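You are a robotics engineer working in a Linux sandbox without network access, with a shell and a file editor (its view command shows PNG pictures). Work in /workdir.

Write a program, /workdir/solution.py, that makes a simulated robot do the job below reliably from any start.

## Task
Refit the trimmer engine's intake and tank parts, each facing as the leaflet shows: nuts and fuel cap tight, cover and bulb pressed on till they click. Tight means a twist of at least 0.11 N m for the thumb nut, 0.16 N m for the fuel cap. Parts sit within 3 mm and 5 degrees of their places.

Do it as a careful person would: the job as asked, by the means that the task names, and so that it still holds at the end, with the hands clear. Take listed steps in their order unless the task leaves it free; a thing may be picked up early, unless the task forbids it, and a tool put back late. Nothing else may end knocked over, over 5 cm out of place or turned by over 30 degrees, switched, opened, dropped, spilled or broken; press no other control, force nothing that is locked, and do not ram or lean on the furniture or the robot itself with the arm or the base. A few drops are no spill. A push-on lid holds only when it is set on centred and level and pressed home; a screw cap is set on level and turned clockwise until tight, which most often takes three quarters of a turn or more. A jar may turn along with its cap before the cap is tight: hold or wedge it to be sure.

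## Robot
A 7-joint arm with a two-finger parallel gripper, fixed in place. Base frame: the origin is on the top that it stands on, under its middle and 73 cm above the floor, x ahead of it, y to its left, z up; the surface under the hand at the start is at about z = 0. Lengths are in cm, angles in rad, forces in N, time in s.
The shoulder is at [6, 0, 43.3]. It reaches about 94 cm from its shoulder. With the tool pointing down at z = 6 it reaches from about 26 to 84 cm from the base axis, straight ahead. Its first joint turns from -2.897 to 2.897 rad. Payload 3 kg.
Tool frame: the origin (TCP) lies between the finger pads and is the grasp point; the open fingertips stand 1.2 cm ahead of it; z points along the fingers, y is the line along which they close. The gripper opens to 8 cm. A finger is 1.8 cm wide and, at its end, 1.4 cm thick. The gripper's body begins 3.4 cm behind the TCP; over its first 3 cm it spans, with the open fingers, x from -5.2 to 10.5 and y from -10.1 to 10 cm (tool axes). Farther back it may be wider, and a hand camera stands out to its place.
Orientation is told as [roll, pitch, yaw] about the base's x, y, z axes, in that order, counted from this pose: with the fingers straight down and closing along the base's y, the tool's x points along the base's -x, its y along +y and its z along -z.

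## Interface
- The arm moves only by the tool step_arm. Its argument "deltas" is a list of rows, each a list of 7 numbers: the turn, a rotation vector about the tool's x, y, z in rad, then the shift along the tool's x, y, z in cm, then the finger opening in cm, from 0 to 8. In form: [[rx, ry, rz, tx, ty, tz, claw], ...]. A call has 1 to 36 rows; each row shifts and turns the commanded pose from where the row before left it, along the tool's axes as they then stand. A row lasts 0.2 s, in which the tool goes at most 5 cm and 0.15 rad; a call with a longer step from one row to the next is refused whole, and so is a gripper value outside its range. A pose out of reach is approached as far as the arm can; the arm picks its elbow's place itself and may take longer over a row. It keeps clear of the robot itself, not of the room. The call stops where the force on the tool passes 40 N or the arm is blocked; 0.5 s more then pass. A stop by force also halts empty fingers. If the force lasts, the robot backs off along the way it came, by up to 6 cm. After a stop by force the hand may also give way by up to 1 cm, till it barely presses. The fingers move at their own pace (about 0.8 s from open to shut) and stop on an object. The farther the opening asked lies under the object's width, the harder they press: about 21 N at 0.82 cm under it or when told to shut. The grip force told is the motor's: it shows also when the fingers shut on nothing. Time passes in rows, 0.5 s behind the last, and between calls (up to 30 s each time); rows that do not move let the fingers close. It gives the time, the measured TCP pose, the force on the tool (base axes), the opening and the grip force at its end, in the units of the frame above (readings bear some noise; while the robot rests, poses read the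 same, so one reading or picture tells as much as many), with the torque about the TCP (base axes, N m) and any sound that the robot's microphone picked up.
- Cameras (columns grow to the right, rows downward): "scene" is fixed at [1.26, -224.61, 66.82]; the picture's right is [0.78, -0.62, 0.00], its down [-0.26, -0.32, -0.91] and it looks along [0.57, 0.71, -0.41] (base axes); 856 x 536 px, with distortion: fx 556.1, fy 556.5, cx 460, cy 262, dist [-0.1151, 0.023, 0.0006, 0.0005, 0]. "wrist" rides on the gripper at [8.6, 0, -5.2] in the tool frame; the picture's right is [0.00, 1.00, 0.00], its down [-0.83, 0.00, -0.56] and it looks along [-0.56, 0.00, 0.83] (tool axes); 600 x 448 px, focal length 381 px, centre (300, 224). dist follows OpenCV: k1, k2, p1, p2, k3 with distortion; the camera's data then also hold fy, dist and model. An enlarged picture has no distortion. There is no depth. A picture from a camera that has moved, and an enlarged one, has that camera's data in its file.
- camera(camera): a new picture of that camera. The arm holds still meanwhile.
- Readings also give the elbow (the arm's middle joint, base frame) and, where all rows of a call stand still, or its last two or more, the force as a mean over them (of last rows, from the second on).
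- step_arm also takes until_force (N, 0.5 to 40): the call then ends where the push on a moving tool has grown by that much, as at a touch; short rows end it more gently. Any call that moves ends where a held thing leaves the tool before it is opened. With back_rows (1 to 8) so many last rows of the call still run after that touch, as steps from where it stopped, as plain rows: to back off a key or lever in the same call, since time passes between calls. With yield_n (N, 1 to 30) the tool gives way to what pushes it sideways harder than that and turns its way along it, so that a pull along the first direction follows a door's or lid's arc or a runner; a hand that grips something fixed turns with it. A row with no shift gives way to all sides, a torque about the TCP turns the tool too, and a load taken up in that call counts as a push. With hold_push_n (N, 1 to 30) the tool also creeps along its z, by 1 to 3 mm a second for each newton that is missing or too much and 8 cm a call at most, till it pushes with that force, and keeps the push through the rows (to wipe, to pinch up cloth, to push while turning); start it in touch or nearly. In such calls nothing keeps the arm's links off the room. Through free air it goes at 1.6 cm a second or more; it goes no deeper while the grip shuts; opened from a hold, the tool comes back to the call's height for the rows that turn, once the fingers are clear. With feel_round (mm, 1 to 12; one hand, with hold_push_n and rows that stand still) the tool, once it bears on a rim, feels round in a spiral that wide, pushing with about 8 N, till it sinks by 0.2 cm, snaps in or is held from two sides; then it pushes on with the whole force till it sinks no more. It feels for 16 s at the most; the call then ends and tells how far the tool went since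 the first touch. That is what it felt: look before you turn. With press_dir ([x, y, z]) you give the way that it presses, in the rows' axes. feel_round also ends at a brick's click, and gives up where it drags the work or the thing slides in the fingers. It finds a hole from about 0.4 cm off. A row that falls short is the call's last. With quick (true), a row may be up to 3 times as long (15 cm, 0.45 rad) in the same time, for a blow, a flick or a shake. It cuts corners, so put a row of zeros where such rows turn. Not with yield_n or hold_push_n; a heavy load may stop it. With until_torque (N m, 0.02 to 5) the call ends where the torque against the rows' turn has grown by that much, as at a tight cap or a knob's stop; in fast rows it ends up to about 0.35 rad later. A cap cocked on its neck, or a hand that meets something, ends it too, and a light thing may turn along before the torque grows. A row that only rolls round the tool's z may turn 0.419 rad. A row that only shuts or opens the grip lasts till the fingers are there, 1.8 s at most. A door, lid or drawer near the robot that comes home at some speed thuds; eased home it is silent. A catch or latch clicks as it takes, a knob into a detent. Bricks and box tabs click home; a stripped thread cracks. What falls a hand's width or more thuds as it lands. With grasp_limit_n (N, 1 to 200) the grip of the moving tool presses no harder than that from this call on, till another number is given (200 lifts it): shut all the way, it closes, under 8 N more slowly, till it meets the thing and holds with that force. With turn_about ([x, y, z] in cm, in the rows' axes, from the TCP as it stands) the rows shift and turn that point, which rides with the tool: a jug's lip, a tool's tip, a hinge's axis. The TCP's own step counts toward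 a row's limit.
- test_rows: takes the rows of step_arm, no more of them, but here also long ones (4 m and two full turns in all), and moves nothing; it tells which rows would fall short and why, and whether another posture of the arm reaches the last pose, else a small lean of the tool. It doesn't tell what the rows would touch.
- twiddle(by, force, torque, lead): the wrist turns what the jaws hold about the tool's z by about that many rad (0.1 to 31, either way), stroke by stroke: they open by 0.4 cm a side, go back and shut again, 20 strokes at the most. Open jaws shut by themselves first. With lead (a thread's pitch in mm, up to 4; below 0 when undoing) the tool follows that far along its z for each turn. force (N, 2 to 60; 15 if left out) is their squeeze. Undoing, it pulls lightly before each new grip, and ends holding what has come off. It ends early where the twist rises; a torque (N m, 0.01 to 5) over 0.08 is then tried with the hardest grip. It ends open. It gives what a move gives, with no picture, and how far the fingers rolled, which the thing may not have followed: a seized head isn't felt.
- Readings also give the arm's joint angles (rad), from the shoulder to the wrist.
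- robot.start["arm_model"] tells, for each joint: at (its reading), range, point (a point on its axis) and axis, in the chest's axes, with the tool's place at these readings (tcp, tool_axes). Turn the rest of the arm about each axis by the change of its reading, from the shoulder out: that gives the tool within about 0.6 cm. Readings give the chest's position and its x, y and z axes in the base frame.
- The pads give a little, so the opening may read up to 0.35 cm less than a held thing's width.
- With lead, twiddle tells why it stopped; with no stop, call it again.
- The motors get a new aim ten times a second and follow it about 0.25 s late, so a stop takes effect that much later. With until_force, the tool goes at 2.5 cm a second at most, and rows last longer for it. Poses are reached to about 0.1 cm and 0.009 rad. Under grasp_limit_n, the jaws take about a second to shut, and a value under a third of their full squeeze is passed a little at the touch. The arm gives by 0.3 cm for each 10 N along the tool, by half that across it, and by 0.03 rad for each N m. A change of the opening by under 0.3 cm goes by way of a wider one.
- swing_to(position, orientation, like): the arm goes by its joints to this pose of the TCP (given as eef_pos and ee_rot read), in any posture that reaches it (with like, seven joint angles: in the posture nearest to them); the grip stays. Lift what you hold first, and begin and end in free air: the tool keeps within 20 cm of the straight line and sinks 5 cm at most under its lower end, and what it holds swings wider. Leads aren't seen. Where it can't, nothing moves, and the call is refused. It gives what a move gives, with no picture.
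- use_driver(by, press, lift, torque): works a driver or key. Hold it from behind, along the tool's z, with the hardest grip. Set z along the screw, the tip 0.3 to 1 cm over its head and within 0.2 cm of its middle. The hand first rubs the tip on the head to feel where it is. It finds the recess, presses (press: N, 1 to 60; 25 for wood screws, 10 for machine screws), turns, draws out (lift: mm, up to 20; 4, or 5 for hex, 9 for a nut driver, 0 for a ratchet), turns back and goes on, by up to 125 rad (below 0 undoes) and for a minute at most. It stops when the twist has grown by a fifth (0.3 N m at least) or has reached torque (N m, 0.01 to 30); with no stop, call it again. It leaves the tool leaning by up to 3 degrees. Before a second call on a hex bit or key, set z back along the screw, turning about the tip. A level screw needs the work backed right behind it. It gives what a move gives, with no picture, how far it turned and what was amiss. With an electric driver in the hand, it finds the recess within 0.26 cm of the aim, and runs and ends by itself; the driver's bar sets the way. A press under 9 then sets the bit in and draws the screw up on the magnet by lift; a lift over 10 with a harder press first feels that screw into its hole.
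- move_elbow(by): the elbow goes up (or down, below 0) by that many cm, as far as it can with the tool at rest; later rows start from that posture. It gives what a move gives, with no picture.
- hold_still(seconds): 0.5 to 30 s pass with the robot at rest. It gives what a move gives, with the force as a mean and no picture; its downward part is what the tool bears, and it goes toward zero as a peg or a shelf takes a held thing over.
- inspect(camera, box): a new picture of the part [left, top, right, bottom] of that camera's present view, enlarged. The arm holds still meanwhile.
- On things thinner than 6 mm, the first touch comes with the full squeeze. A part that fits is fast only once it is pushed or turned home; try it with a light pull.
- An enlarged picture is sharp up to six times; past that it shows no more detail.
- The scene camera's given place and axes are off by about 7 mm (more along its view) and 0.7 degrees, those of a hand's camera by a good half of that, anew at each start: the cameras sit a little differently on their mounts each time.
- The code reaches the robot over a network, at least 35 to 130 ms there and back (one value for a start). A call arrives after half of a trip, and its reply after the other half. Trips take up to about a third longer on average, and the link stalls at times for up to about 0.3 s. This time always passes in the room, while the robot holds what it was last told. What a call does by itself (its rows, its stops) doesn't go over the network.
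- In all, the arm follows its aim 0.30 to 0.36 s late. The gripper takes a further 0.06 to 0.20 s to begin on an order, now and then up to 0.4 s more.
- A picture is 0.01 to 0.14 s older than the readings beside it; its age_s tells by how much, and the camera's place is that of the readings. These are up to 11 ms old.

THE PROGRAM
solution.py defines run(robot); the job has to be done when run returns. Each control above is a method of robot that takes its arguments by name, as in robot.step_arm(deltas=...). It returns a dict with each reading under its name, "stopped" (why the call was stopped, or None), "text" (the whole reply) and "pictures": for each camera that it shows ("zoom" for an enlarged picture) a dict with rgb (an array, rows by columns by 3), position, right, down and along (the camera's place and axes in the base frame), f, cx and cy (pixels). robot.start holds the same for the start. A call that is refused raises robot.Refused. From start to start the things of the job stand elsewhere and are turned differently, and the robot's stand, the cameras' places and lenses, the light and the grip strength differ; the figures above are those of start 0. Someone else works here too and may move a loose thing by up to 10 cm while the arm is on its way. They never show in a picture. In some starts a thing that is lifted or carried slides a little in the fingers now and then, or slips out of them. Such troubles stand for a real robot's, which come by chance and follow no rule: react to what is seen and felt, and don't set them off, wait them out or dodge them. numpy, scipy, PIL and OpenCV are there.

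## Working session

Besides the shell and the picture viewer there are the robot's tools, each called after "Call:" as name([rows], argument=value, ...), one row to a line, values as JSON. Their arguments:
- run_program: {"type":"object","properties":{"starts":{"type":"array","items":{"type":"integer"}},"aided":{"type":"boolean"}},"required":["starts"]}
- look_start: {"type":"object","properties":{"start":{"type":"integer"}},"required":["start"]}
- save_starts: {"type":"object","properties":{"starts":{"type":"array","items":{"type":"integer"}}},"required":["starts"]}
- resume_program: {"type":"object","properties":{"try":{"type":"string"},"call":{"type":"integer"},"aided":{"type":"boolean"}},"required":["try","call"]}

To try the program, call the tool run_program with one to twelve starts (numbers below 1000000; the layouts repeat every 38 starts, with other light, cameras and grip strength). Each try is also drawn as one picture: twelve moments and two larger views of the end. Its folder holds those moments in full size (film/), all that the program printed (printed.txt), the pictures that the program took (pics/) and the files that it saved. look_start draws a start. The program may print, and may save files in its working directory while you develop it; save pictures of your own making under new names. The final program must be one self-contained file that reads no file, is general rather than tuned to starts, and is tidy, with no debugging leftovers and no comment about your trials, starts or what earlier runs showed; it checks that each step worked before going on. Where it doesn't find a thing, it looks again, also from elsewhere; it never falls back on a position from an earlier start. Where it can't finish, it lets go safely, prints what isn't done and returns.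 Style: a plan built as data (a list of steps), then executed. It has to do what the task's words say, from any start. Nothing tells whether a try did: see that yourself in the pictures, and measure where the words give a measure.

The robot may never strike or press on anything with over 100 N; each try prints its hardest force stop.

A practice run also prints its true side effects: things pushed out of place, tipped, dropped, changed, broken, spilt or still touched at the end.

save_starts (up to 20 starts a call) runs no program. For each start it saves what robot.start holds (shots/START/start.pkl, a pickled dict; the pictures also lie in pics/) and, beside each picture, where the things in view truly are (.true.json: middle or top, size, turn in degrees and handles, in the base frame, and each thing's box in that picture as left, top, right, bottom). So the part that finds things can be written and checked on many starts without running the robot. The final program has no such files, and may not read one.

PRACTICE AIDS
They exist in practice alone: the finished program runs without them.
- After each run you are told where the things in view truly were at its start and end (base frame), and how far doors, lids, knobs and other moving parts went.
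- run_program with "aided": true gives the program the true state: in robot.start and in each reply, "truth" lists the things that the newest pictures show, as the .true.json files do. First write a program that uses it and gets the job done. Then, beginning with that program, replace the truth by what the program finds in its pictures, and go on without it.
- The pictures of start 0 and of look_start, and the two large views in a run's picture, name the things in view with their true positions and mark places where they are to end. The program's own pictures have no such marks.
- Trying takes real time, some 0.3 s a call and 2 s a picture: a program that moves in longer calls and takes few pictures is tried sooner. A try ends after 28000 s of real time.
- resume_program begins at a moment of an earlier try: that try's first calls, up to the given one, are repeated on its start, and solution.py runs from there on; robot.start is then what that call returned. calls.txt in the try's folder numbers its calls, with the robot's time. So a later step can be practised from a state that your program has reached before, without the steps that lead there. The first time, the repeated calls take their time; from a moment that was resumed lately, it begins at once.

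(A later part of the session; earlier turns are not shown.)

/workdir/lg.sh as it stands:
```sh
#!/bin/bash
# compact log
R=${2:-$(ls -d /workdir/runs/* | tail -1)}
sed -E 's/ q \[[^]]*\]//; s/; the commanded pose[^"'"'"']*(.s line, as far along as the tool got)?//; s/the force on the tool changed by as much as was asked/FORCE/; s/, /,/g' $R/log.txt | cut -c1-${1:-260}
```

```bash
cd /workdir; ./lg.sh 200 | grep -v '^    \.' | grep -v -E '^TRUTH'
```

```text
ENGINE [46.176 20.304 10.992] 45.03074229528388 [ 0.316 -0.096  0.022  0.004 -0.002  0.002] [0.84,0.84,0.83,0.68,0.81,0.74,0.8,0.79,0.8,0.76,0.79,0.8,0.78,0.77,0.79,0.81,0.75]
STEP intake gasket
lie intake gasket 0.91 [ 38.059 -14.978   2.997] 45.1
lie intake gasket 0.91 [ 38.08  -14.975   3.003] 45.1
near intake gasket 0.86 [ 38.103 -14.982   3.028] 45.1
far intake gasket 0.88 [ 38.071 -15.013   3.053] 45.1
held [ 0.027  0.01   0.    -0.     0.     0.001] [-0.017  0.011  0.025 -0.     0.007  0.001]
near intake gasket 0.52 [45.906 20.185 19.745] 45.1
far intake gasket 0.77 [46.024 20.311 19.611] 45.0
held [-0.225 -0.001 -0.002 -0.     0.     0.   ] [-0.053  0.005 -0.135  0.001  0.    -0.001]
probe [0. 0. 0.] 2.536230431105025 2.7778296181526114
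check intake gasket 0.66 [46.077 20.28  11.136] 45.1
check [-0.087  0.054  0.145  0.003  0.014  0.001] 0.6586001218141743
STEP spacer block
lie spacer block 0.92 [37.477 -0.011  1.187] 45.1
lie spacer block 0.91 [37.508  0.019  1.186] 45.2
near spacer block 0.9 [37.485  0.049  1.191] 45.1
far spacer block 0.91 [37.499  0.063  1.189] 45.1
held [-0.002  0.015 -0.    -0.    -0.    -0.001] [ 0.018  0.015 -0.002  0.    -0.007 -0.001]
near spacer block 0.89 [46.166 20.319 19.738] 45.1
far spacer block 0.91 [46.191 20.344 19.727] 45.1
held [ 0.004 -0.    -0.     0.    -0.    -0.001] [ 0.039 -0.001 -0.01   0.    -0.008 -0.001]
probe [0. 0. 0.] 1.464107460361566 1.685777126244912
check spacer block 0.74 [46.172 20.287 11.155] 45.0
check [-0.014 -0.01   0.014  0.001  0.001 -0.001] 0.740307216031971
STEP carburettor
lie carburettor 0.85 [29.005 -7.768  1.185] 45.0
lie carburettor 0.87 [29.01  -7.791  1.19 ] 45.0
near carburettor 0.81 [29.002 -7.743  1.194] 45.0
far carburettor 0.89 [29.05  -7.791  1.177] 45.0
held [ 0.005  0.068 -0.002 -0.001 -0.     0.   ] [ 0.005  0.    -0.02  -0.013  0.     0.   ]
near carburettor 0.8 [46.187 20.301 19.776] 44.9
far carburettor 0.89 [46.228 20.256 19.752] 44.9
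held [ 0.001 -0.007 -0.003 -0.001  0.     0.001] [-0.001 -0.068 -0.027 -0.01   0.     0.   ]
probe [0. 0. 0.] 0.03341008380889754 0.7
check carburettor 0.86 [46.285 20.29  12.727] 45.1
check [ 0.067 -0.087 -0.015  0.001  0.     0.   ] 0.8573362594882454
STEP choke plate
lie choke plate 0.9 [43.227 -9.799  2.984] 45.1
lie choke plate 0.89 [43.231 -9.814  2.991] 45.1
near choke plate 0.85 [43.291 -9.812  3.003] 45.1
far choke plate 0.86 [43.288 -9.814  3.005] 45.1
held [ 0.044  0.004  0.    -0.     0.     0.001] [ 0.041  0.004  0.002 -0.     0.001  0.001]
near choke plate 0.85 [46.191 20.246 19.7  ] 44.9
far choke plate 0.86 [46.182 20.236 19.71 ] 44.9
held [ 0.001  0.003  0.    -0.     0.    -0.   ] [-0.013  0.003  0.009 -0.     0.001  0.   ]
probe [0. 0. 0.] 0.30947634084727227 0.7
check choke plate 0.8 [46.225 20.238 15.577] 45.0
check [-0.012 -0.081  0.035  0.     0.004 -0.   ] 0.7974692879543107
STEP air box
lie air box 0.79 [25.473  4.263  1.207] 45.1
lie air box 0.82 [25.47   4.27   1.216] 45.1
near air box 0.81 [25.441  4.309  1.204] 45.0
far air box 0.84 [25.428  4.298  1.215] 45.0
held [ 0.005  0.007 -0.001  0.     0.001 -0.001] [-0.011  0.009  0.011  0.001  0.008 -0.002]
near air box 0.74 [46.097 20.336 19.733] 45.1
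far air box 0.75 [46.097 20.336 19.733] 45.1
held [-0.017 -0.003  0.005  0.    -0.    -0.   ] [-0.017 -0.003  0.005  0.     0.001 -0.   ]
probe [0. 0. 0.] 0.058620483926132394 0.7
check air box 0.71 [46.227 20.31  16.081] 45.2
check [ 0.04  -0.032  0.089 -0.    -0.002  0.003] 0.7068005944445135
STEP thumb nut
lie thumb nut 0.8 [73.199 20.166  1.191] 45.0
lie thumb nut 0.81 [73.201 20.195  1.19 ] 45.0
near thumb nut 0.87 [73.171 20.209  1.227] 45.1
far thumb nut 0.81 [73.601 20.446  0.961] 45.0
held [-0.027  0.007 -0.     0.     0.    -0.   ] [ 0.445 -0.13  -0.266 -0.008 -0.03  -0.   ]
near thumb nut 0.88 [47.617 21.775 19.897] 60.1
far thumb nut 0.89 [47.623 21.78  19.88 ] 60.1
held [-0.003  0.001 -0.    -0.     0.    -0.   ] [ 0.004 -0.001 -0.017  0.003  0.01   0.   ]
probe [0. 0. 0.] 0.5583131640686716 0.79
free ooooooooooooooooooooooooo
twists 7 [0.1,0.08,-0.03,0.07,0.06,0.02,-0.01,0.05,0.08,0.03,0.18,0.17,0.19]
check thumb nut 0.7 [47.613 21.727 16.832] 45.0
check [ 0.023 -0.011  0.041 -0.003 -0.006  0.   ] 0.704182509509306
STEP thumb nut
lie thumb nut 0.81 [77.454 24.403  1.192] 45.0
lie thumb nut 0.79 [77.46  24.42   1.191] 45.0
near thumb nut 0.87 [77.453 24.439  1.217] 45.0
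far thumb nut 0.81 [77.911 24.694  0.929] 45.0
held [ 0. -0. -0.  0.  0. -0.] [ 0.504 -0.145 -0.289 -0.009 -0.033 -0.   ]
near thumb nut 0.91 [44.784 18.824 19.792] 60.1
far thumb nut 0.94 [44.774 18.814 19.789] 60.1
held [-0.006 -0.001 -0.    -0.     0.    -0.   ] [-0.02   0.003 -0.003  0.003  0.011  0.   ]
probe [0. 0. 0.] 0.5189444819797195 0.79
free ooooooooooooooooooooooooo
twists 7 [0.08,0.18,0.17,0.21]
check thumb nut 0.75 [44.793 18.896 16.834] 45.0
check [ 0.027 -0.016  0.042 -0.    -0.008  0.   ] 0.7531945309509075
STEP air filter
lie air filter 0.93 [68.943 30.758  1.187] 45.1
lie air filter 0.92 [68.963 30.762  1.188] 45.1
near air filter 0.88 [68.978 30.75   1.221] 45.1
far air filter 0.91 [68.982 30.754  1.236] 45.1
held [ 0.012  0.005  0.001 -0.    -0.    -0.   ] [ 0.018  0.005  0.016 -0.001 -0.006  0.   ]
near air filter 0.9 [46.134 20.375 20.681] 45.1
far air filter 0.93 [46.159 20.4   20.668] 45.1
held [-0.006 -0.002 -0.001  0.    -0.001  0.001] [ 0.029 -0.002 -0.014  0.    -0.006  0.   ]
probe [0. 0. 0.] 0.0460295804144657 0.7
check air filter 0.92 [46.214 20.356 16.858] 45.2
check [ 0.064  0.01   0.067  0.001 -0.001  0.002] 0.9171118218241613
STEP filter cover
lie filter cover 0.83 [61.533 38.895  1.183] 45.0
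lie filter cover 0.8 [61.514 38.883  1.184] 45.0
near filter cover 0.76 [61.504 38.897  1.197] 45.1
far filter cover 0.77 [61.512 38.903  1.195] 45.1
held [ 0.011  0.012 -0.    -0.    -0.     0.001] [ 0.022  0.011 -0.002 -0.001 -0.002  0.001]
near filter cover 0.73 [46.139 20.285 20.838] 45.1
far filter cover 0.73 [46.162 20.312 20.826] 45.0
held [-0.005  0.001  0.     0.     0.     0.   ] [ 0.031  0.003 -0.011  0.    -0.002 -0.001]
probe [0. 0. 0.] 0.6321237369376931 0.83
press 0.562552490602453 0
TROUBLE it did not click
```

```bash
cd /workdir; ls; ls src dev runs; wc -l src/*.py dev/*.py; cat src/a_head.py src/b_shapes.py src/c_parts.py
```

```text
dev
lg.sh
mk.sh
pics
runs
shots
solution.py
src
start0
tab.py
dev:
aided.py
ba0.py
base0.py
bias8.pkl
cal1.py
cal2.py
col.py
d_view_old.py
dims.py
dims2.py
dims3.py
dims4.py
exp1.py
exp10.py
exp2.py
exp3.py
exp4.py
exp5.py
exp6.py
exp7.py
exp8.py
exp9.py
exp_common.py
geo.py
lib.py
mont.py
t1.py
t2.py
x8.npy
x8b.npy
x8c.npy

runs:
002_start1
004_start2
005_start2
006_start8
007_start8
008_start8
009_start8
010_start8
011_start8
012_start6
013_start6
014_start6
015_start6
016_start6
017_start6
018_start6
019_start6
020_start6
021_start1

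src:
a_head.py
b_shapes.py
c_parts.py
d_view.py
f_arm.py
g_plan.py
h_job.py
   64 src/a_head.py
  124 src/b_shapes.py
  106 src/c_parts.py
  211 src/d_view.py
  200 src/f_arm.py
   31 src/g_plan.py
  238 src/h_job.py
   36 dev/aided.py
   35 dev/ba0.py
   33 dev/base0.py
   41 dev/cal1.py
   35 dev/cal2.py
   14 dev/col.py
   97 dev/d_view_old.py
   62 dev/dims.py
   23 dev/dims2.py
   17 dev/dims3.py
   14 dev/dims4.py
   45 dev/exp1.py
   17 dev/exp10.py
   23 dev/exp2.py
   21 dev/exp3.py
   17 dev/exp4.py
   15 dev/exp5.py
   24 dev/exp6.py
   10 dev/exp7.py
   33 dev/exp8.py
   18 dev/exp9.py
   41 dev/exp_common.py
   19 dev/geo.py
   11 dev/lib.py
   10 dev/mont.py
    9 dev/t1.py
   12 dev/t2.py
 1706 total
"""Refit the trimmer engine's intake and tank parts in the leaflet's order.

Lengths are in cm, angles in rad, forces in N.  A pose is a 4 x 4 matrix.
"""
from dataclasses import dataclass
from functools import cached_property
from itertools import product

import cv2
import numpy as np
from scipy.spatial.transform import Rotation


# ---------------------------------------------------------------- poses

UP = np.array([0.0, 0.0, 1.0])
FINGERS_DOWN = np.diag([-1.0, 1.0, -1.0, 1.0])


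def pose(place=(0, 0, 0), turn=(0, 0, 0)):
    result = np.eye(4)
    result[:3, :3] = cv2.Rodrigues(np.array(turn, float))[0]
    result[:3, 3] = place
    return result


def upright(place, yaw=0.0):
    return pose(place, (0, 0, yaw))


def tool_pose(place, yaw, pitch=0.0, roll=0.0):
    return upright(place, yaw) @ pose(turn=(0, pitch, 0)) @ pose(turn=(roll, 0, 0)) @ FINGERS_DOWN


def inverse(frame):
    return np.linalg.inv(frame)


def shifted(frame, by):
    return pose(by) @ frame


def apply(frame, points):
    return np.asarray(points, float) @ frame[:3, :3].T + frame[:3, 3]


def offset(frame, other):
    """Shift and rotation vector from one pose to another, in the first one's axes."""
    step = inverse(frame) @ other
    return np.r_[step[:3, 3], Rotation.from_matrix(step[:3, :3]).as_rotvec()]


def yaw_of(frame):
    return float(np.arctan2(-frame[0, 1], frame[1, 1]))


def tilt_of(frame):
    return float(np.arccos(np.clip(frame[2, 2], -1, 1)))


def wrap(angle, period=2 * np.pi):
    return (angle + period / 2) % period - period / 2


# ---------------------------------------------------------------- shapes

def line(start, end, spacing=0.2, margin=0.12):
    """Points along an edge, short of its ends; each row holds place and direction."""
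    start, end = np.array(start, float), np.array(end, float)
    length = np.linalg.norm(end - start)
    if length < 3 * margin:
        return np.zeros((0, 6))
    way = (end - start) / length
    steps = np.linspace(margin, length - margin, int(length / spacing + 0.25) + 1)
    return np.c_[start + steps[:, None] * way, np.tile(way, (len(steps), 1))]


def slab(origins, rays, low, high):
    """Where rays enter and leave the space between two parallel planes."""
    rays = np.where(np.abs(rays) < 1e-9, 1e-9, rays)
    first, second = (low - origins) / rays, (high - origins) / rays
    return np.minimum(first, second), np.maximum(first, second)


@dataclass
class Block:
    """A box.  Without height it is a flat outline that hides nothing."""
    length: float
    width: float
    top: float
    bottom: float = None
    x: float = 0.0
    y: float = 0.0

    def edges(self, eye):
        corners = [(self.x + a * self.length / 2, self.y + b * self.width / 2)
                   for a, b in ((1, 1), (-1, 1), (-1, -1), (1, -1))]
        rows = []
        for here, there in zip(corners, corners[1:] + corners[:1]):
            rows.append(line((*here, self.top), (*there, self.top)))
            if self.bottom is not None:
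                rows.append(line((*here, self.bottom), (*there, self.bottom)))
                rows.append(line((*here, self.bottom), (*here, self.top)))
        return np.vstack(rows)

    @property
    def middle(self):
        return np.array([self.x, self.y, (self.top + self.bottom) / 2])

    @property
    def half(self):
        return np.array([self.length, self.width, self.top - self.bottom]) / 2

    def hides(self, points, eye, grow):
        enter, leave = slab(points - self.middle, eye - points, -self.half - grow, self.half + grow)
        return np.maximum(enter.max(1), 0) < np.minimum(leave.min(1), 1)

    def distance(self, points):
        """To the nearest of these points; below zero if one lies inside."""
        return float((np.abs(points - self.middle) - self.half).max(1).min())


@dataclass
class Round:
    """An upright cylinder.  Without height it is a flat circle that hides nothing."""
    radius: float
    top: float
    bottom: float = None
    x: float = 0.0
    y: float = 0.0

    def edges(self, eye):
        angles = np.linspace(0, 2 * np.pi, 20 if self.radius < 0.45 else 40, endpoint=False)
        cos, sin = np.cos(angles), np.sin(angles)
        levels = [self.top] if self.bottom is None else [self.top, self.bottom]
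        rows = [np.c_[self.x + self.radius * cos, self.y + self.radius * sin, z + 0 * cos, -sin, cos, 0 * cos]
                for z in levels]
        away = np.hypot(eye[0] - self.x, eye[1] - self.y)
        if self.bottom is not None and away > self.radius + 0.2 * abs(eye[2] - self.top):
            for side in (1, -1):
                angle = np.arctan2(eye[1] - self.y, eye[0] - self.x) + side * np.arccos(self.radius / away)
                foot = (self.x + self.radius * np.cos(angle), self.y + self.radius * np.sin(angle))
                rows.append(line((*foot, self.bottom), (*foot, self.top), 0.15))
        return np.vstack(rows)

    def hides(self, points, eye, grow):
        rays, starts = eye - points, points[:, :2] - (self.x, self.y)
        square = (rays[:, :2] ** 2).sum(1) + 1e-12
        nearest = -(starts * rays[:, :2]).sum(1) / square
        spread = nearest ** 2 - ((starts ** 2).sum(1) - (self.radius + grow) ** 2) / square
        spread = np.sqrt(np.maximum(spread, 0))
        enter, leave = slab(points[:, 2], rays[:, 2], self.bottom - grow, self.top + grow)
        return np.maximum(np.maximum(enter, nearest - spread), 0) < np.minimum(leave, nearest + spread)


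class Dome(Round):
    """A cylinder that ends in a half ball; only its outline is drawn."""

    def edges(self, eye):
        middle = np.array([self.x, self.y, self.top - self.radius])
        sight = (eye - middle) / np.linalg.norm(eye - middle)
        side = np.cross(UP + (1e-6, 0, 0), sight)
        side /= np.linalg.norm(side)
        angles = np.linspace(0, np.pi, 24)[:, None]
        outward = np.cos(angles) * side + np.sin(angles) * np.cross(sight, side)
        return np.vstack([np.c_[middle + self.radius * outward, np.cross(sight, outward)],
                          Round(self.radius, self.bottom, None, self.x, self.y).edges(eye)])

    def hides(self, points, eye, grow):
        middle = np.array([self.x, self.y, self.top - self.radius])
        rays = (eye - points) / np.linalg.norm(eye - points, axis=1, keepdims=True)
        ball = np.linalg.norm(np.cross(middle - points, rays), axis=1) < self.radius - 0.03
        return ball | Round(self.radius, middle[2], self.bottom, self.x, self.y).hides(points, eye, grow)


def hidden(shape, points, eye, grow=-0.01):
    result = np.zeros(len(points), bool)
    for piece in shape:
        if piece.bottom is not None:
            result |= piece.hides(points, eye, grow)
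    return result


def skeleton(shape, frame):
    """Points spread over all of a shape's edges."""
    return apply(frame, np.vstack([piece.edges(100 * UP)[::3, :3] for piece in shape]))


# ---------------------------------------------------------------- the kit

@dataclass(eq=False)
class Part:
    """A part in its own frame: origin in the middle of its underside, x along its stud holes."""
    name: str
    shape: list
    marks: list             # (colour, points that show it)
    height: float
    radius: float           # of a circle round all of it
    period: float           # the turn after which it looks the same again; 0 if it is round
    width: float = 0.0      # between the pads
    tips: float = 0.0       # height of the fingertips over its underside
    across: float = 0.0     # yaw of the hand against it
    rests: tuple = (0.0,)   # heights over the work board at which it may lie


def bores(level):
    return [Round(0.32, level, x=2.0), Round(0.32, level, x=-2.0), Round(0.65, level)]


def dots(xs, ys, level):
    return np.array([(x, y, level) for x in xs for y in ys], float)


def ring(radius, level, x=0.0, y=0.0, count=10):
    angles = np.linspace(0, 2 * np.pi, count, endpoint=False)
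    return np.c_[x + radius * np.cos(angles), y + radius * np.sin(angles), np.full(count, level)]


def border(x, y, level):
    return np.vstack([dots((-x, -x / 3, x / 3, x), (-y, y), level), dots((-x, x), (-y / 2, y / 2), level)])


HALF, WHOLE = np.pi, 2 * np.pi
RIBS = 1.8

GASKET = Part("intake gasket", [Block(5.58, 3.16, 0.15, 0), *bores(0.15)],
              [("green", border(2.4, 1.2, 0.15))],
              0.15, 3.3, HALF, width=3.2, tips=-0.7, rests=(RIBS, 0.0))
SPACER = Part("spacer block", [Block(5.58, 3.18, 1.6, 0), *bores(1.6)],
              [("maroon", border(2.4, 1.2, 1.6))],
              1.6, 3.3, HALF, width=3.2, tips=0.4)
CARBURETTOR = Part("carburettor", [Block(5.38, 3.18, 2.8, 0), Block(3.37, 3.88, 2.57, 0.23), *bores(2.8)],
                   [("steel", border(2.3, 1.2, 2.8)), ("brass", dots((-0.85, 0.85), (-2.5, -2.8), 1.4))],
                   2.8, 3.3, WHOLE, width=5.4, tips=1.0, across=np.pi / 2)
CHOKE = Part("choke plate",
             [Block(5.6, 3.38, 0.48, 0), Block(2.2, 0.97, 0.45, 0.05, x=3.9), Block(0.65, 1.35, 1.45, 0.05, x=5.27),
              *bores(0.48)],
             [("steel", border(2.4, 1.3, 0.48)), ("orange", dots((3.5, 4.3, 5.1), (0,), 0.48))],
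             1.5, 5.7, WHOLE, width=3.4, tips=-0.45, rests=(RIBS, 0.0))
AIR_BOX = Part("air box", [Block(8.77, 5.37, 0.8, 0), Block(8.2, 4.78, 1.38), Block(7.82, 4.42, 1.38), *bores(0.8)],
               [("black", border(3.9, 2.2, 0.8)), ("black", dots((-3, -1, 1, 3), (-1, 1), 0.8))],
               1.4, 5.2, HALF, width=5.4, tips=0.12)
NUT = Part("thumb nut", [Round(0.75, 1.8, 0), Round(0.28, 1.8)],
           [("brass", ring(0.5, 1.8))],
           1.8, 0.8, 0.0, width=1.5, tips=0.85)
FILTER = Part("air filter", [Block(7.48, 4.08, 2.0, 0), Round(0.98, 2.0, x=2.0), Round(0.98, 2.0, x=-2.0)],
              [("yellow", border(3.3, 1.6, 2.0))],
              2.0, 4.3, HALF, width=4.1, tips=0.85)
COVER = Part("filter cover",
             [Block(8.74, 5.34, 2.6, 0), Block(8.3, 4.9, 2.82),
              *[Block(0.285, 3.0, 2.84, x=0.675 * slot) for slot in range(-4, 5)]],
             [("red", border(3.8, 2.1, 2.8))],
             2.8, 5.2, HALF, width=5.4, tips=0.9)
STRAINER = Part("fuel strainer", [Round(1.52, 2.5, 1.7), Round(1.1, 1.7, 0), Round(1.0, 2.5)],
                [("white", ring(1.26, 2.5))],
                2.5, 1.6, 0.0, width=3.05, tips=1.2)
BULB = Part("primer bulb", [Round(1.19, 1.15, 0), Dome(0.98, 2.7, 1.15)],
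            [("blue", ring(0.6, 2.0))],
            2.7, 1.2, 0.0, width=2.35, tips=0.15)
CAP = Part("fuel cap", [Round(2.13, 2.67, 0)],
           [("black", ring(1.7, 2.7)), ("black", ring(0.8, 2.7))],
           2.9, 2.2, 0.0, width=4.25, tips=0.9)

# The engine's frame: origin in the intake port, x towards the drive shaft, y away from the tank.
STUD_TIP = 6.8
NECK = (-2.8, -14.3)
PRIMER = (3.6, -14.3)
BOARD = -9.8

INTAKE = [Block(5.58, 3.18, 0), Round(0.66, 0), Round(0.228, 6.7, 0, x=2.0), Round(0.228, 6.7, 0, x=-2.0)]
TANK = [Round(1.6, 0.22, None, *NECK), Round(1.24, 0.22, None, *NECK),
        Round(1.19, -0.98, -1.56, *PRIMER), Round(0.57, -0.18, -0.98, *PRIMER)]
ENGINE = Part("trimmer engine", INTAKE + TANK,
              [("black", ring(0.7, -1.0, *PRIMER)), ("cream", ring(1.75, -1.5, *PRIMER)),
               ("cream", dots((-4.6, -1.0, 1.0), (-16.4, -12.2), -1.5)),
               ("red", dots((-3.6, -6.8), (-7.8, -6.8, -5.8), -0.5)), ("steel", dots((-1.2, 1.2), (-1.1, 1.1), 0))],
              0.0, 18.0, WHOLE)
ENGINE_BULK = [Block(26, 26, -8.6, BOARD, 0.5, -5.3), Block(11.2, 5.6, -1.55, -8.6, 0.1, -14.3),
               Block(15, 8.6, 0, -8.6, -0.3, -6.8), Block(5, 4, -2, -8.6, 9.3, -6.8), Block(8.4, 7.5, 0, -8.6, 0.8, 1),
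               Block(4.5, 1.4, -2, -8.6, -5.3, -0.7), Block(2, 3, -3, -8.6, 0, 5.8), Block(4.5, 0.5, STUD_TIP, 0)]


def fingers(gap):
    """What the fingers hide, in the tool's frame."""
    return [piece for side in (1, -1)
            for piece in (Block(2.1, 1.7, 1.35, -1.1, y=side * (gap / 2 + 0.75)),
                          Block(2.4, 2.2, -0.9, -3.4, y=side * (gap / 2 + 1.6)))]


def hand(gap):
    """The room that the gripper takes up, in the tool's frame."""
    return fingers(gap) + [Block(6.6, 20.2, -3.4, -14), Block(15.7, 10, -3.4, -14, x=2.65)]
```

```bash
cd /workdir; cat src/d_view.py src/f_arm.py
```

```text
# ---------------------------------------------------------------- pictures

STEP = 0.5          # pixels between the samples taken across an edge
CLEAR_EDGE = 4.0    # contrast per pixel from which on an edge counts in full
DIRECTIONS = 12


class Lens:
    """What has to be put right in the hand camera's told pose."""

    def __init__(self):
        self.shift, self.turn = np.zeros(3), np.eye(3)   # against the tool's readings, in base axes
        self.nominal = np.eye(4)                         # the told camera in the tool's frame
        self.mount = np.eye(4)                           # the true camera in the told one's frame

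    def steadied(self, told):
        result = shifted(told, -self.shift)
        result[:3, :3] = self.turn.T @ told[:3, :3]
        return result

    def compare(self, pairs):
        """Learn how told camera poses follow from tool readings."""
        first = pairs[0][0][:3, :3].T @ pairs[0][1][:3, :3]
        rows = np.vstack([np.c_[tool[:3, :3], np.eye(3)] for tool, _ in pairs] + [0.3 * np.eye(6)[3:]])
        gaps = [np.c_[told[:3, 3] - tool[:3, 3],
                      Rotation.from_matrix(told[:3, :3] @ (tool[:3, :3] @ first).T).as_rotvec()]
                for tool, told in pairs]
        shifts, turns = np.linalg.lstsq(rows, np.vstack(gaps + [np.zeros((3, 2))]), rcond=None)[0].T
        self.nominal = pose(shifts[:3], turns[:3])
        self.nominal[:3, :3] = self.nominal[:3, :3] @ first
        self.shift, self.turn = shifts[3:], pose(turn=turns[3:])[:3, :3]


class View:
    """A picture of the hand camera, taken with the fingers at some gap."""

    def __init__(self, picture, lens, gap):
        self.rgb = np.ascontiguousarray(picture["rgb"][..., :3]).astype(np.float32)
        self.tones = 16 * np.sqrt(cv2.GaussianBlur(self.rgb, (0, 0), 0.9) + 6)
        self.told = pose(picture["position"])
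        axes = np.column_stack([picture[name] for name in ("right", "down", "along")])
        self.told[:3, :3] = Rotation.from_matrix(axes).as_matrix()
        self.lens, self.gap = lens, gap
        self.focal = float(picture["f"])
        self.centre = np.array([picture["cx"], picture["cy"]]) - 0.5
        self.size = np.array(self.rgb.shape[1::-1])

    @property
    def camera(self):
        return self.lens.steadied(self.told) @ self.lens.mount

    @property
    def tool(self):
        return self.lens.steadied(self.told) @ inverse(self.lens.nominal)

    def pixels(self, points):
        local = apply(inverse(self.camera), points)
        return self.focal * local[..., :2] / np.maximum(local[..., 2:], 1e-2) + self.centre

    def on_level(self, pixels, height):
        """The points at a height that these pixels show."""
        pixels = np.atleast_2d(pixels)
        rays = np.c_[(pixels - self.centre) / self.focal, np.ones(len(pixels))] @ self.camera[:3, :3].T
        eye = self.camera[:3, 3]
        return eye + rays * (height - eye[2]) / np.minimum(rays[:, 2:], -1e-3)

    def scale(self, point):
        """Pixels to the cm at a point."""
        return self.focal / max(apply(inverse(self.camera), point)[2], 5.0)

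    def shows(self, points, margin=3):
        pixels, to_tool = self.pixels(points), inverse(self.tool)
        inside = ((pixels > margin) & (pixels < self.size - 1 - margin)).all(1)
        return inside & ~hidden(fingers(self.gap), apply(to_tool, points), apply(to_tool, self.camera[:3, 3]))

    def outline(self, shape, frame):
        """The shape's edge points that this picture shows, and points a little farther along each edge."""
        eye = apply(inverse(frame), self.camera[:3, 3])
        edges = np.vstack([piece.edges(eye) for piece in shape])
        edges = edges[~hidden(shape, edges[:, :3], eye) & self.shows(apply(frame, edges[:, :3]))]
        return apply(frame, edges[:, :3]), apply(frame, edges[:, :3] + 0.01 * edges[:, 3:])

    @cached_property
    def edge_maps(self):
        """For each direction, how clearly an edge runs that way at each pixel (0 to 1)."""
        right, down = (cv2.Sobel(self.tones, -1, *order) / 8 for order in ((1, 0), (0, 1)))
        rr, rd, dd = (right * right).sum(2), (right * down).sum(2), (down * down).sum(2)
        maps = []
        for angle in np.arange(DIRECTIONS) * np.pi / DIRECTIONS:
            cos, sin = float(np.cos(angle)), float(np.sin(angle))
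            along = np.maximum(cos * cos * rr + 2 * cos * sin * rd + sin * sin * dd, 0)
            rise = np.maximum(np.sqrt(np.maximum(rr + dd - along, 0)) - 2 * np.sqrt(along) - 0.7, 0)
            maps.append(rise / (rise + CLEAR_EDGE))
        return maps


def sample(image, pixels):
    pixels = pixels.astype(np.float32)
    return cv2.remap(image, pixels[..., 0], pixels[..., 1], cv2.INTER_LINEAR, borderMode=cv2.BORDER_REPLICATE)


class Trace:
    """A shape's visible edge points, each matched to the likeliest edge within some cm of it."""

    def __init__(self, view, shape, frame, tolerance):
        self.points, ahead = view.outline(shape, frame)
        self.pulls, self.misses, self.weights = np.zeros((0, 3)), np.zeros(0), np.zeros(0)
        if not len(self.points):
            return
        scale = view.scale(self.points.mean(0))
        spread = max(tolerance * scale, 1.0)
        pixels = view.pixels(self.points)
        along = view.pixels(ahead) - pixels
        along /= np.linalg.norm(along, axis=1, keepdims=True) + 1e-12
        across = np.c_[-along[:, 1], along[:, 0]]
        reach = int((3 * spread + 3) / STEP)
        steps = STEP * np.arange(-reach, reach + 1)
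        lines = pixels[:, None] + steps[:, None] * across[:, None]
        before, on, after = (sample(view.tones, lines + side * along[:, None]) for side in (-1.5, 0, 1.5))
        mean = (before + on + after) / 3
        rise = np.linalg.norm(mean[:, 2:] - mean[:, :-2], axis=2) / (2 * STEP)
        askew = np.linalg.norm(after - before, axis=2)[:, 1:-1] / 3
        contrast = cv2.GaussianBlur(np.maximum(rise - askew, 0), (5, 1), 1.0)
        misses, strength = self.peaks(contrast, steps[2:-2], spread)
        self.misses, self.weights = misses / scale, strength / (1 + (misses / spread) ** 2) ** 2
        local = apply(inverse(view.camera), self.points)
        pulls = view.focal / local[:, 2:] * np.c_[across, -(across * local[:, :2]).sum(1) / local[:, 2]]
        self.pulls = pulls @ view.camera[:3, :3].T / scale

    @staticmethod
    def peaks(contrast, away, spread):
        left, here, right = contrast[:, :-2], contrast[:, 1:-1], contrast[:, 2:]
        tops = (here >= left) & (here > right) & (here > 0.35 * cv2.dilate(here, np.ones((1, 21))))
        merit = tops * here / (here + 2 * CLEAR_EDGE) / (1 + (away / (2 * spread)) ** 2)
        best = np.arange(len(here)), merit.argmax(1)
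        left, here, right = left[best], here[best], right[best]
        between = np.clip((right - left) / np.maximum(4 * here - 2 * left - 2 * right, 1e-6), -1, 1)
        return away[best[1]] + STEP * between, np.clip((here - 1) / (CLEAR_EDGE - 1), 0, 1) * (merit[best] > 0)

    def slopes(self, pivot):
        """How the edge points move across their edges as the shape shifts and turns in a frame."""
        pulls = self.pulls @ pivot[:3, :3]
        return np.c_[pulls, np.cross(apply(inverse(pivot), self.points), pulls)]


def support(view, shape, frame):
    """The share of a shape's edges that the picture bears out."""
    weights = Trace(view, shape, frame, 0.05).weights
    return float(weights.sum() / max(len(weights), 30))


def sweep(view, shape, frame, ranges, pivot=None, grain=0.1):
    """The best pose on a grid of shifts and turns about a pivot."""
    pivot = frame if pivot is None else pivot
    points, ahead = (apply(inverse(pivot), some) for some in view.outline(shape, frame))
    if len(points) < 10:
        return frame
    points, ahead = points[::len(points) // 200 + 1], ahead[::len(points) // 200 + 1]
    steps = np.repeat([grain, grain / np.linalg.norm(points, axis=1).mean()], 3)
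    axes = [step * np.arange(-round(span / step), round(span / step) + 1) for span, step in zip(ranges, steps)]
    shifts, turns = np.array(list(product(*axes[:3]))), list(product(*axes[3:]))
    slack = max(grain * view.scale(apply(pivot, points.mean(0))), 1.0)
    patch = np.ones((2 * int(slack / 2) + 1,) * 2)
    maps = np.array([np.pad(cv2.GaussianBlur(cv2.dilate(one, patch), (0, 0), slack / 2.5), 1)
                     for one in view.edge_maps])
    best, result = -1.0, frame
    for turn in turns:
        turned = pivot @ pose(turn=turn)
        along = view.pixels(apply(turned, ahead)) - view.pixels(apply(turned, points))
        direction = np.rint(np.arctan2(along[:, 1], along[:, 0]) * DIRECTIONS / np.pi).astype(int) % DIRECTIONS
        pixels = view.pixels(apply(turned, points) + (shifts @ pivot[:3, :3].T)[:, None])
        pixels = np.clip(np.rint(pixels) + 1, 0, view.size + 1).astype(int)
        scores = maps[direction, pixels[..., 1], pixels[..., 0]].mean(1)
        if scores.max() > best:
            best, result = scores.max(), pivot @ pose(shifts[scores.argmax()], turn) @ inverse(pivot) @ frame
    return result


def refine(views, shape, frame, spreads, pivot=None):
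    """Fit a pose to the edges; `spreads` tells how far it may be off along and about the pivot's axes."""
    pivot = frame if pivot is None else pivot
    own, change = inverse(pivot) @ frame, np.zeros(6)
    stiffness = np.diag((0.06 / np.maximum(spreads, 1e-5)) ** 2)
    for tolerance in (0.12, 0.09, 0.06, 0.045, 0.035, 0.03, 0.03):
        moved = pivot @ pose(change[:3], change[3:])
        normal, pull = stiffness.copy(), -stiffness @ change
        for view in views:
            trace = Trace(view, shape, moved @ own, tolerance)
            slopes = trace.slopes(moved)
            normal += slopes.T @ (slopes * trace.weights[:, None])
            pull += slopes.T @ (trace.weights * trace.misses)
        change += np.linalg.solve(normal, pull)
    return pivot @ pose(change[:3], change[3:]) @ own


def calibrate(views, lens, shape, frame, tolerances):
    """Fit the camera's mount and the pose of a level thing together."""
    stiffness = np.diag((0.12 / np.array([0.3, 0.3, 0.5, 0.007, 0.007, 0.007, 9, 9, 9, 1])) ** 2)
    for tolerance in tolerances:
        normal, pull = stiffness.copy(), -stiffness @ np.r_[offset(np.eye(4), lens.mount), np.zeros(4)]
        for view in views:
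            trace = Trace(view, shape, frame, tolerance)
            slopes = np.c_[-trace.slopes(view.camera), trace.slopes(frame)[:, [0, 1, 2, 5]]]
            normal += slopes.T @ (slopes * trace.weights[:, None])
            pull += slopes.T @ (trace.weights * trace.misses)
        change = np.linalg.solve(normal, pull)
        lens.mount = lens.mount @ pose(change[:3], change[3:6])
        frame = frame @ upright(change[6:9], change[9])
    return frame


# ---------------------------------------------------------------- the arm

SHOULDER = np.array([6.0, 0.0, 43.3])
FOLDED, STRETCHED = 22.5, 70.3          # least and greatest distance from the shoulder to the wrist
ROLL_MIDDLE, ROLL_RANGE = 0.785, 2.6    # the hand's yaw against the arm's heading


class Trouble(Exception):
    """A step did not go as planned."""


def heading(place):
    return float(np.arctan2(place[1] - SHOULDER[1], place[0] - SHOULDER[0]))


def roll_of(tool):
    """How far the wrist is rolled from the middle of its range."""
    return wrap(yaw_of(tool) - heading(tool[:3, 3]) - ROLL_MIDDLE)


def stretch(tool):
    """The distance from the shoulder to the wrist."""
    flange = tool[:3, 3] - 20.7 * tool[:3, 2] - SHOULDER
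    along = flange @ tool[:3, 2]
    return float(np.hypot(along, np.linalg.norm(flange - along * tool[:3, 2]) - 8.8))


def comfortable(tool):
    return FOLDED < stretch(tool) < STRETCHED and abs(roll_of(tool)) < ROLL_RANGE


def eased(tool):
    """The pose, moved out from the base as far as it takes to keep the elbow from folding up."""
    angle = heading(tool[:3, 3])
    while stretch(tool) < np.interp(tool[2, 3], (6, 22), (FOLDED, FOLDED + 6)):
        tool = shifted(tool, (0.2 * np.cos(angle), 0.2 * np.sin(angle), 0))
    return tool


def route(start, end, height):
    """Poses that lead up to a height, across and down again."""
    corners = [start, *(shifted(tool, UP * max(height - tool[2, 3], 0)) for tool in (start, end)), end]
    legs = [between(here, there, 3.0) for here, there in zip(corners, corners[1:]) if not np.allclose(here, there)]
    return [eased(tool) for leg in legs for tool in leg] or [end]


def between(start, end, pace):
    """Poses along a straight line, at most `pace` cm apart, turning the way the wrist allows."""
    yaws = [heading(tool[:3, 3]) + ROLL_MIDDLE + roll_of(tool) for tool in (start, end)]
    first, last = (np.r_[tool[:3, 3], yaw, offset(upright(tool[:3, 3], yaw), tool @ FINGERS_DOWN)[3:]]
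                   for tool, yaw in zip((start, end), yaws))
    way = last - first
    count = int(max(np.linalg.norm(way[:3]) / pace, (abs(way[3]) + np.linalg.norm(way[4:])) / 0.14)) + 1
    stations = (first + way * (step + 1) / count for step in range(count))
    return [upright(at[:3], at[3]) @ pose(turn=at[4:]) @ FINGERS_DOWN for at in stations]


class Arm:
    """Moves the tool.  `aim` follows the commanded pose, which is steadier than single readings."""

    def __init__(self, robot):
        self.robot, self.opening, self.clicks = robot, 8.0, 0
        self.note(robot.start)
        self.adopt()

    def note(self, reply):
        self.reply = reply
        self.tool = pose(reply["eef_pos"], Rotation.from_euler("xyz", reply["ee_rot"]).as_rotvec()) @ FINGERS_DOWN
        self.gap = float(reply["finger_gap"])
        self.clicks += any(line.startswith("heard") and ("snap" in line or "click" in line)
                           for line in reply["text"].splitlines())
        return reply

    def adopt(self):
        """Start afresh from the last reading, after a move whose end the robot chose."""
        self.aim, self.doubt = self.tool, np.array([0.07, 0.003]) ** 2

    def blend(self, travel, scatter):
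        self.doubt += (self.doubt[1] * travel ** 2 + 0.005 ** 2, 0.0002 ** 2)
        gain = self.doubt / (self.doubt + np.array([scatter, 0.003]) ** 2)
        error = offset(self.aim, self.tool) * np.repeat(gain, 3)
        self.aim, self.doubt = self.aim @ pose(error[:3], error[3:]), self.doubt * (1 - gain)

    @property
    def place(self):
        return self.aim[:3, 3]

    def rows(self, targets, pace):
        rows, here = [], self.aim
        for target in targets:
            for there in between(here, target, pace):
                step = offset(here, there)
                rows.append([*step[3:].round(3).tolist(), *step[:3].round(2).tolist(), self.opening])
                here = here @ pose(rows[-1][3:6], rows[-1][:3])
        return rows

    def still(self, count):
        return [[0.0] * 6 + [self.opening] for _ in range(count)]

    def send(self, rows, **options):
        """Run rows; tells why they were stopped, or None."""
        for first in range(0, len(rows), 36):
            some = rows[first:first + 36]
            way = [self.aim]
            for row in some:
                way.append(way[-1] @ pose(row[3:6], row[:3]))
            reply = self.note(self.robot.step_arm(deltas=some, **options))
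            stopped = reply["stopped"] or ("out of reach" if "out of reach" in reply["text"] else None)
            self.aim = way[-1]
            if "on the row's line" in reply["text"] and np.allclose(way[0][:3, :3], way[-1][:3, :3]):
                along = way[-1][:3, 3] - way[0][:3, 3]
                self.aim = shifted(way[-1], along * ((self.tool[:3, 3] - self.place) @ along) / (along @ along + 1e-9))
            elif stopped or "hold_push_n" in options:
                self.adopt()
            if np.linalg.norm(self.tool[:3, 3] - self.place) > 1.5:
                self.adopt()
            if stopped:
                return stopped
        return None

    def push(self, target, pace, rest=2, **options):
        """A straight move that may end in touch."""
        stopped = self.send(self.rows([target], pace) + self.still(rest), **options)
        self.doubt[0] += 0.03 ** 2
        return stopped

    def go(self, *targets, pace=3.5, rest=2, **options):
        """A move through free air."""
        start = self.place
        stopped = self.send(self.rows(targets, pace) + self.still(rest), **options)
        if stopped:
            raise Trouble(f"a move was cut short ({stopped})")
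        self.blend(np.linalg.norm(self.place - start), 0.03 if "yield_n" in options else 0.05 + 0.03 * pace)

    def creep(self, target):
        """A short, exact move that ends at any touch."""
        self.go(target, pace=0.2, yield_n=8, until_force=8)

    def travel(self, target, height):
        way = route(self.aim, target, height)
        if not self.reaches(way):
            raise Trouble("the way is out of reach")
        self.go(*way)

    def straighten(self):
        """Bring the elbow back over the line from the shoulder to the tool."""
        joints = self.reply["joint angles"]
        if abs(joints[2]) > 0.3:
            like = [heading(self.place), 0.2, 0.0, joints[3], 0.0, joints[5], -roll_of(self.aim) - ROLL_MIDDLE]
            angles = Rotation.from_matrix((self.aim @ FINGERS_DOWN)[:3, :3]).as_euler("xyz")
            self.note(self.robot.swing_to(position=self.place.tolist(), orientation=angles.tolist(), like=like))
            self.adopt()

    def grip(self, opening, **options):
        self.opening = round(float(np.clip(opening, 0, 8)), 2)
        return self.send(self.still(2), **options)

    def reaches(self, way):
        stations = [self.aim, *way[::-(len(way) // 36 + 1)][::-1]]
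        steps = [offset(here, there) for here, there in zip(stations, stations[1:])]
        rows = [[*step[3:].tolist(), *step[:3].tolist(), self.opening] for step in steps]
        return "every row is in reach" in self.robot.test_rows(deltas=rows)["text"]


class Eyes:
    def __init__(self, robot, arm):
        self.robot, self.arm, self.lens = robot, arm, Lens()
        self.pairs = []
        self.first = self.wide()
        self.lens.compare(self.pairs)

    def view(self, picture):
        view = View(picture, self.lens, self.arm.gap)
        self.pairs.append((self.arm.tool, view.told))
        return view

    def wide(self):
        return self.view(self.robot.camera(camera="wrist")["pictures"]["wrist"])

    def close(self, points, margin):
        """An enlarged picture that holds these points and so many cm round them."""
        local = apply(inverse(self.arm.tool @ self.lens.nominal @ self.lens.mount), points)
        scales = self.first.focal / np.maximum(local[:, 2:], 3.0)
        size = self.first.size
        low = np.clip(((local[:, :2] - margin) * scales).min(0) + self.first.centre, 0, size)
        high = np.clip(((local[:, :2] + margin) * scales).max(0) + self.first.centre, 0, size)
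        half = size / 2 * np.clip(max(((high - low) / size).max(), scales.mean() / 60), 1 / 6, 0.98)
        middle = np.clip((low + high) / 2, half, size - half)
        box = [int(round(value)) for value in (*(middle - half), *(middle + half))]
        return self.view(self.robot.inspect(camera="wrist", box=box)["pictures"]["zoom"])

    def study(self, shape, frame, margin=1.0):
        return self.close(skeleton(shape, frame), margin)

    def aimed(self, point, distance, yaw, pitch):
        """The tool's pose from which the camera looks at a point."""
        camera = tool_pose((0, 0, 0), yaw, pitch) @ self.lens.nominal
        return tool_pose(point - distance * camera[:3, 2] - camera[:3, 3], yaw, pitch)
```

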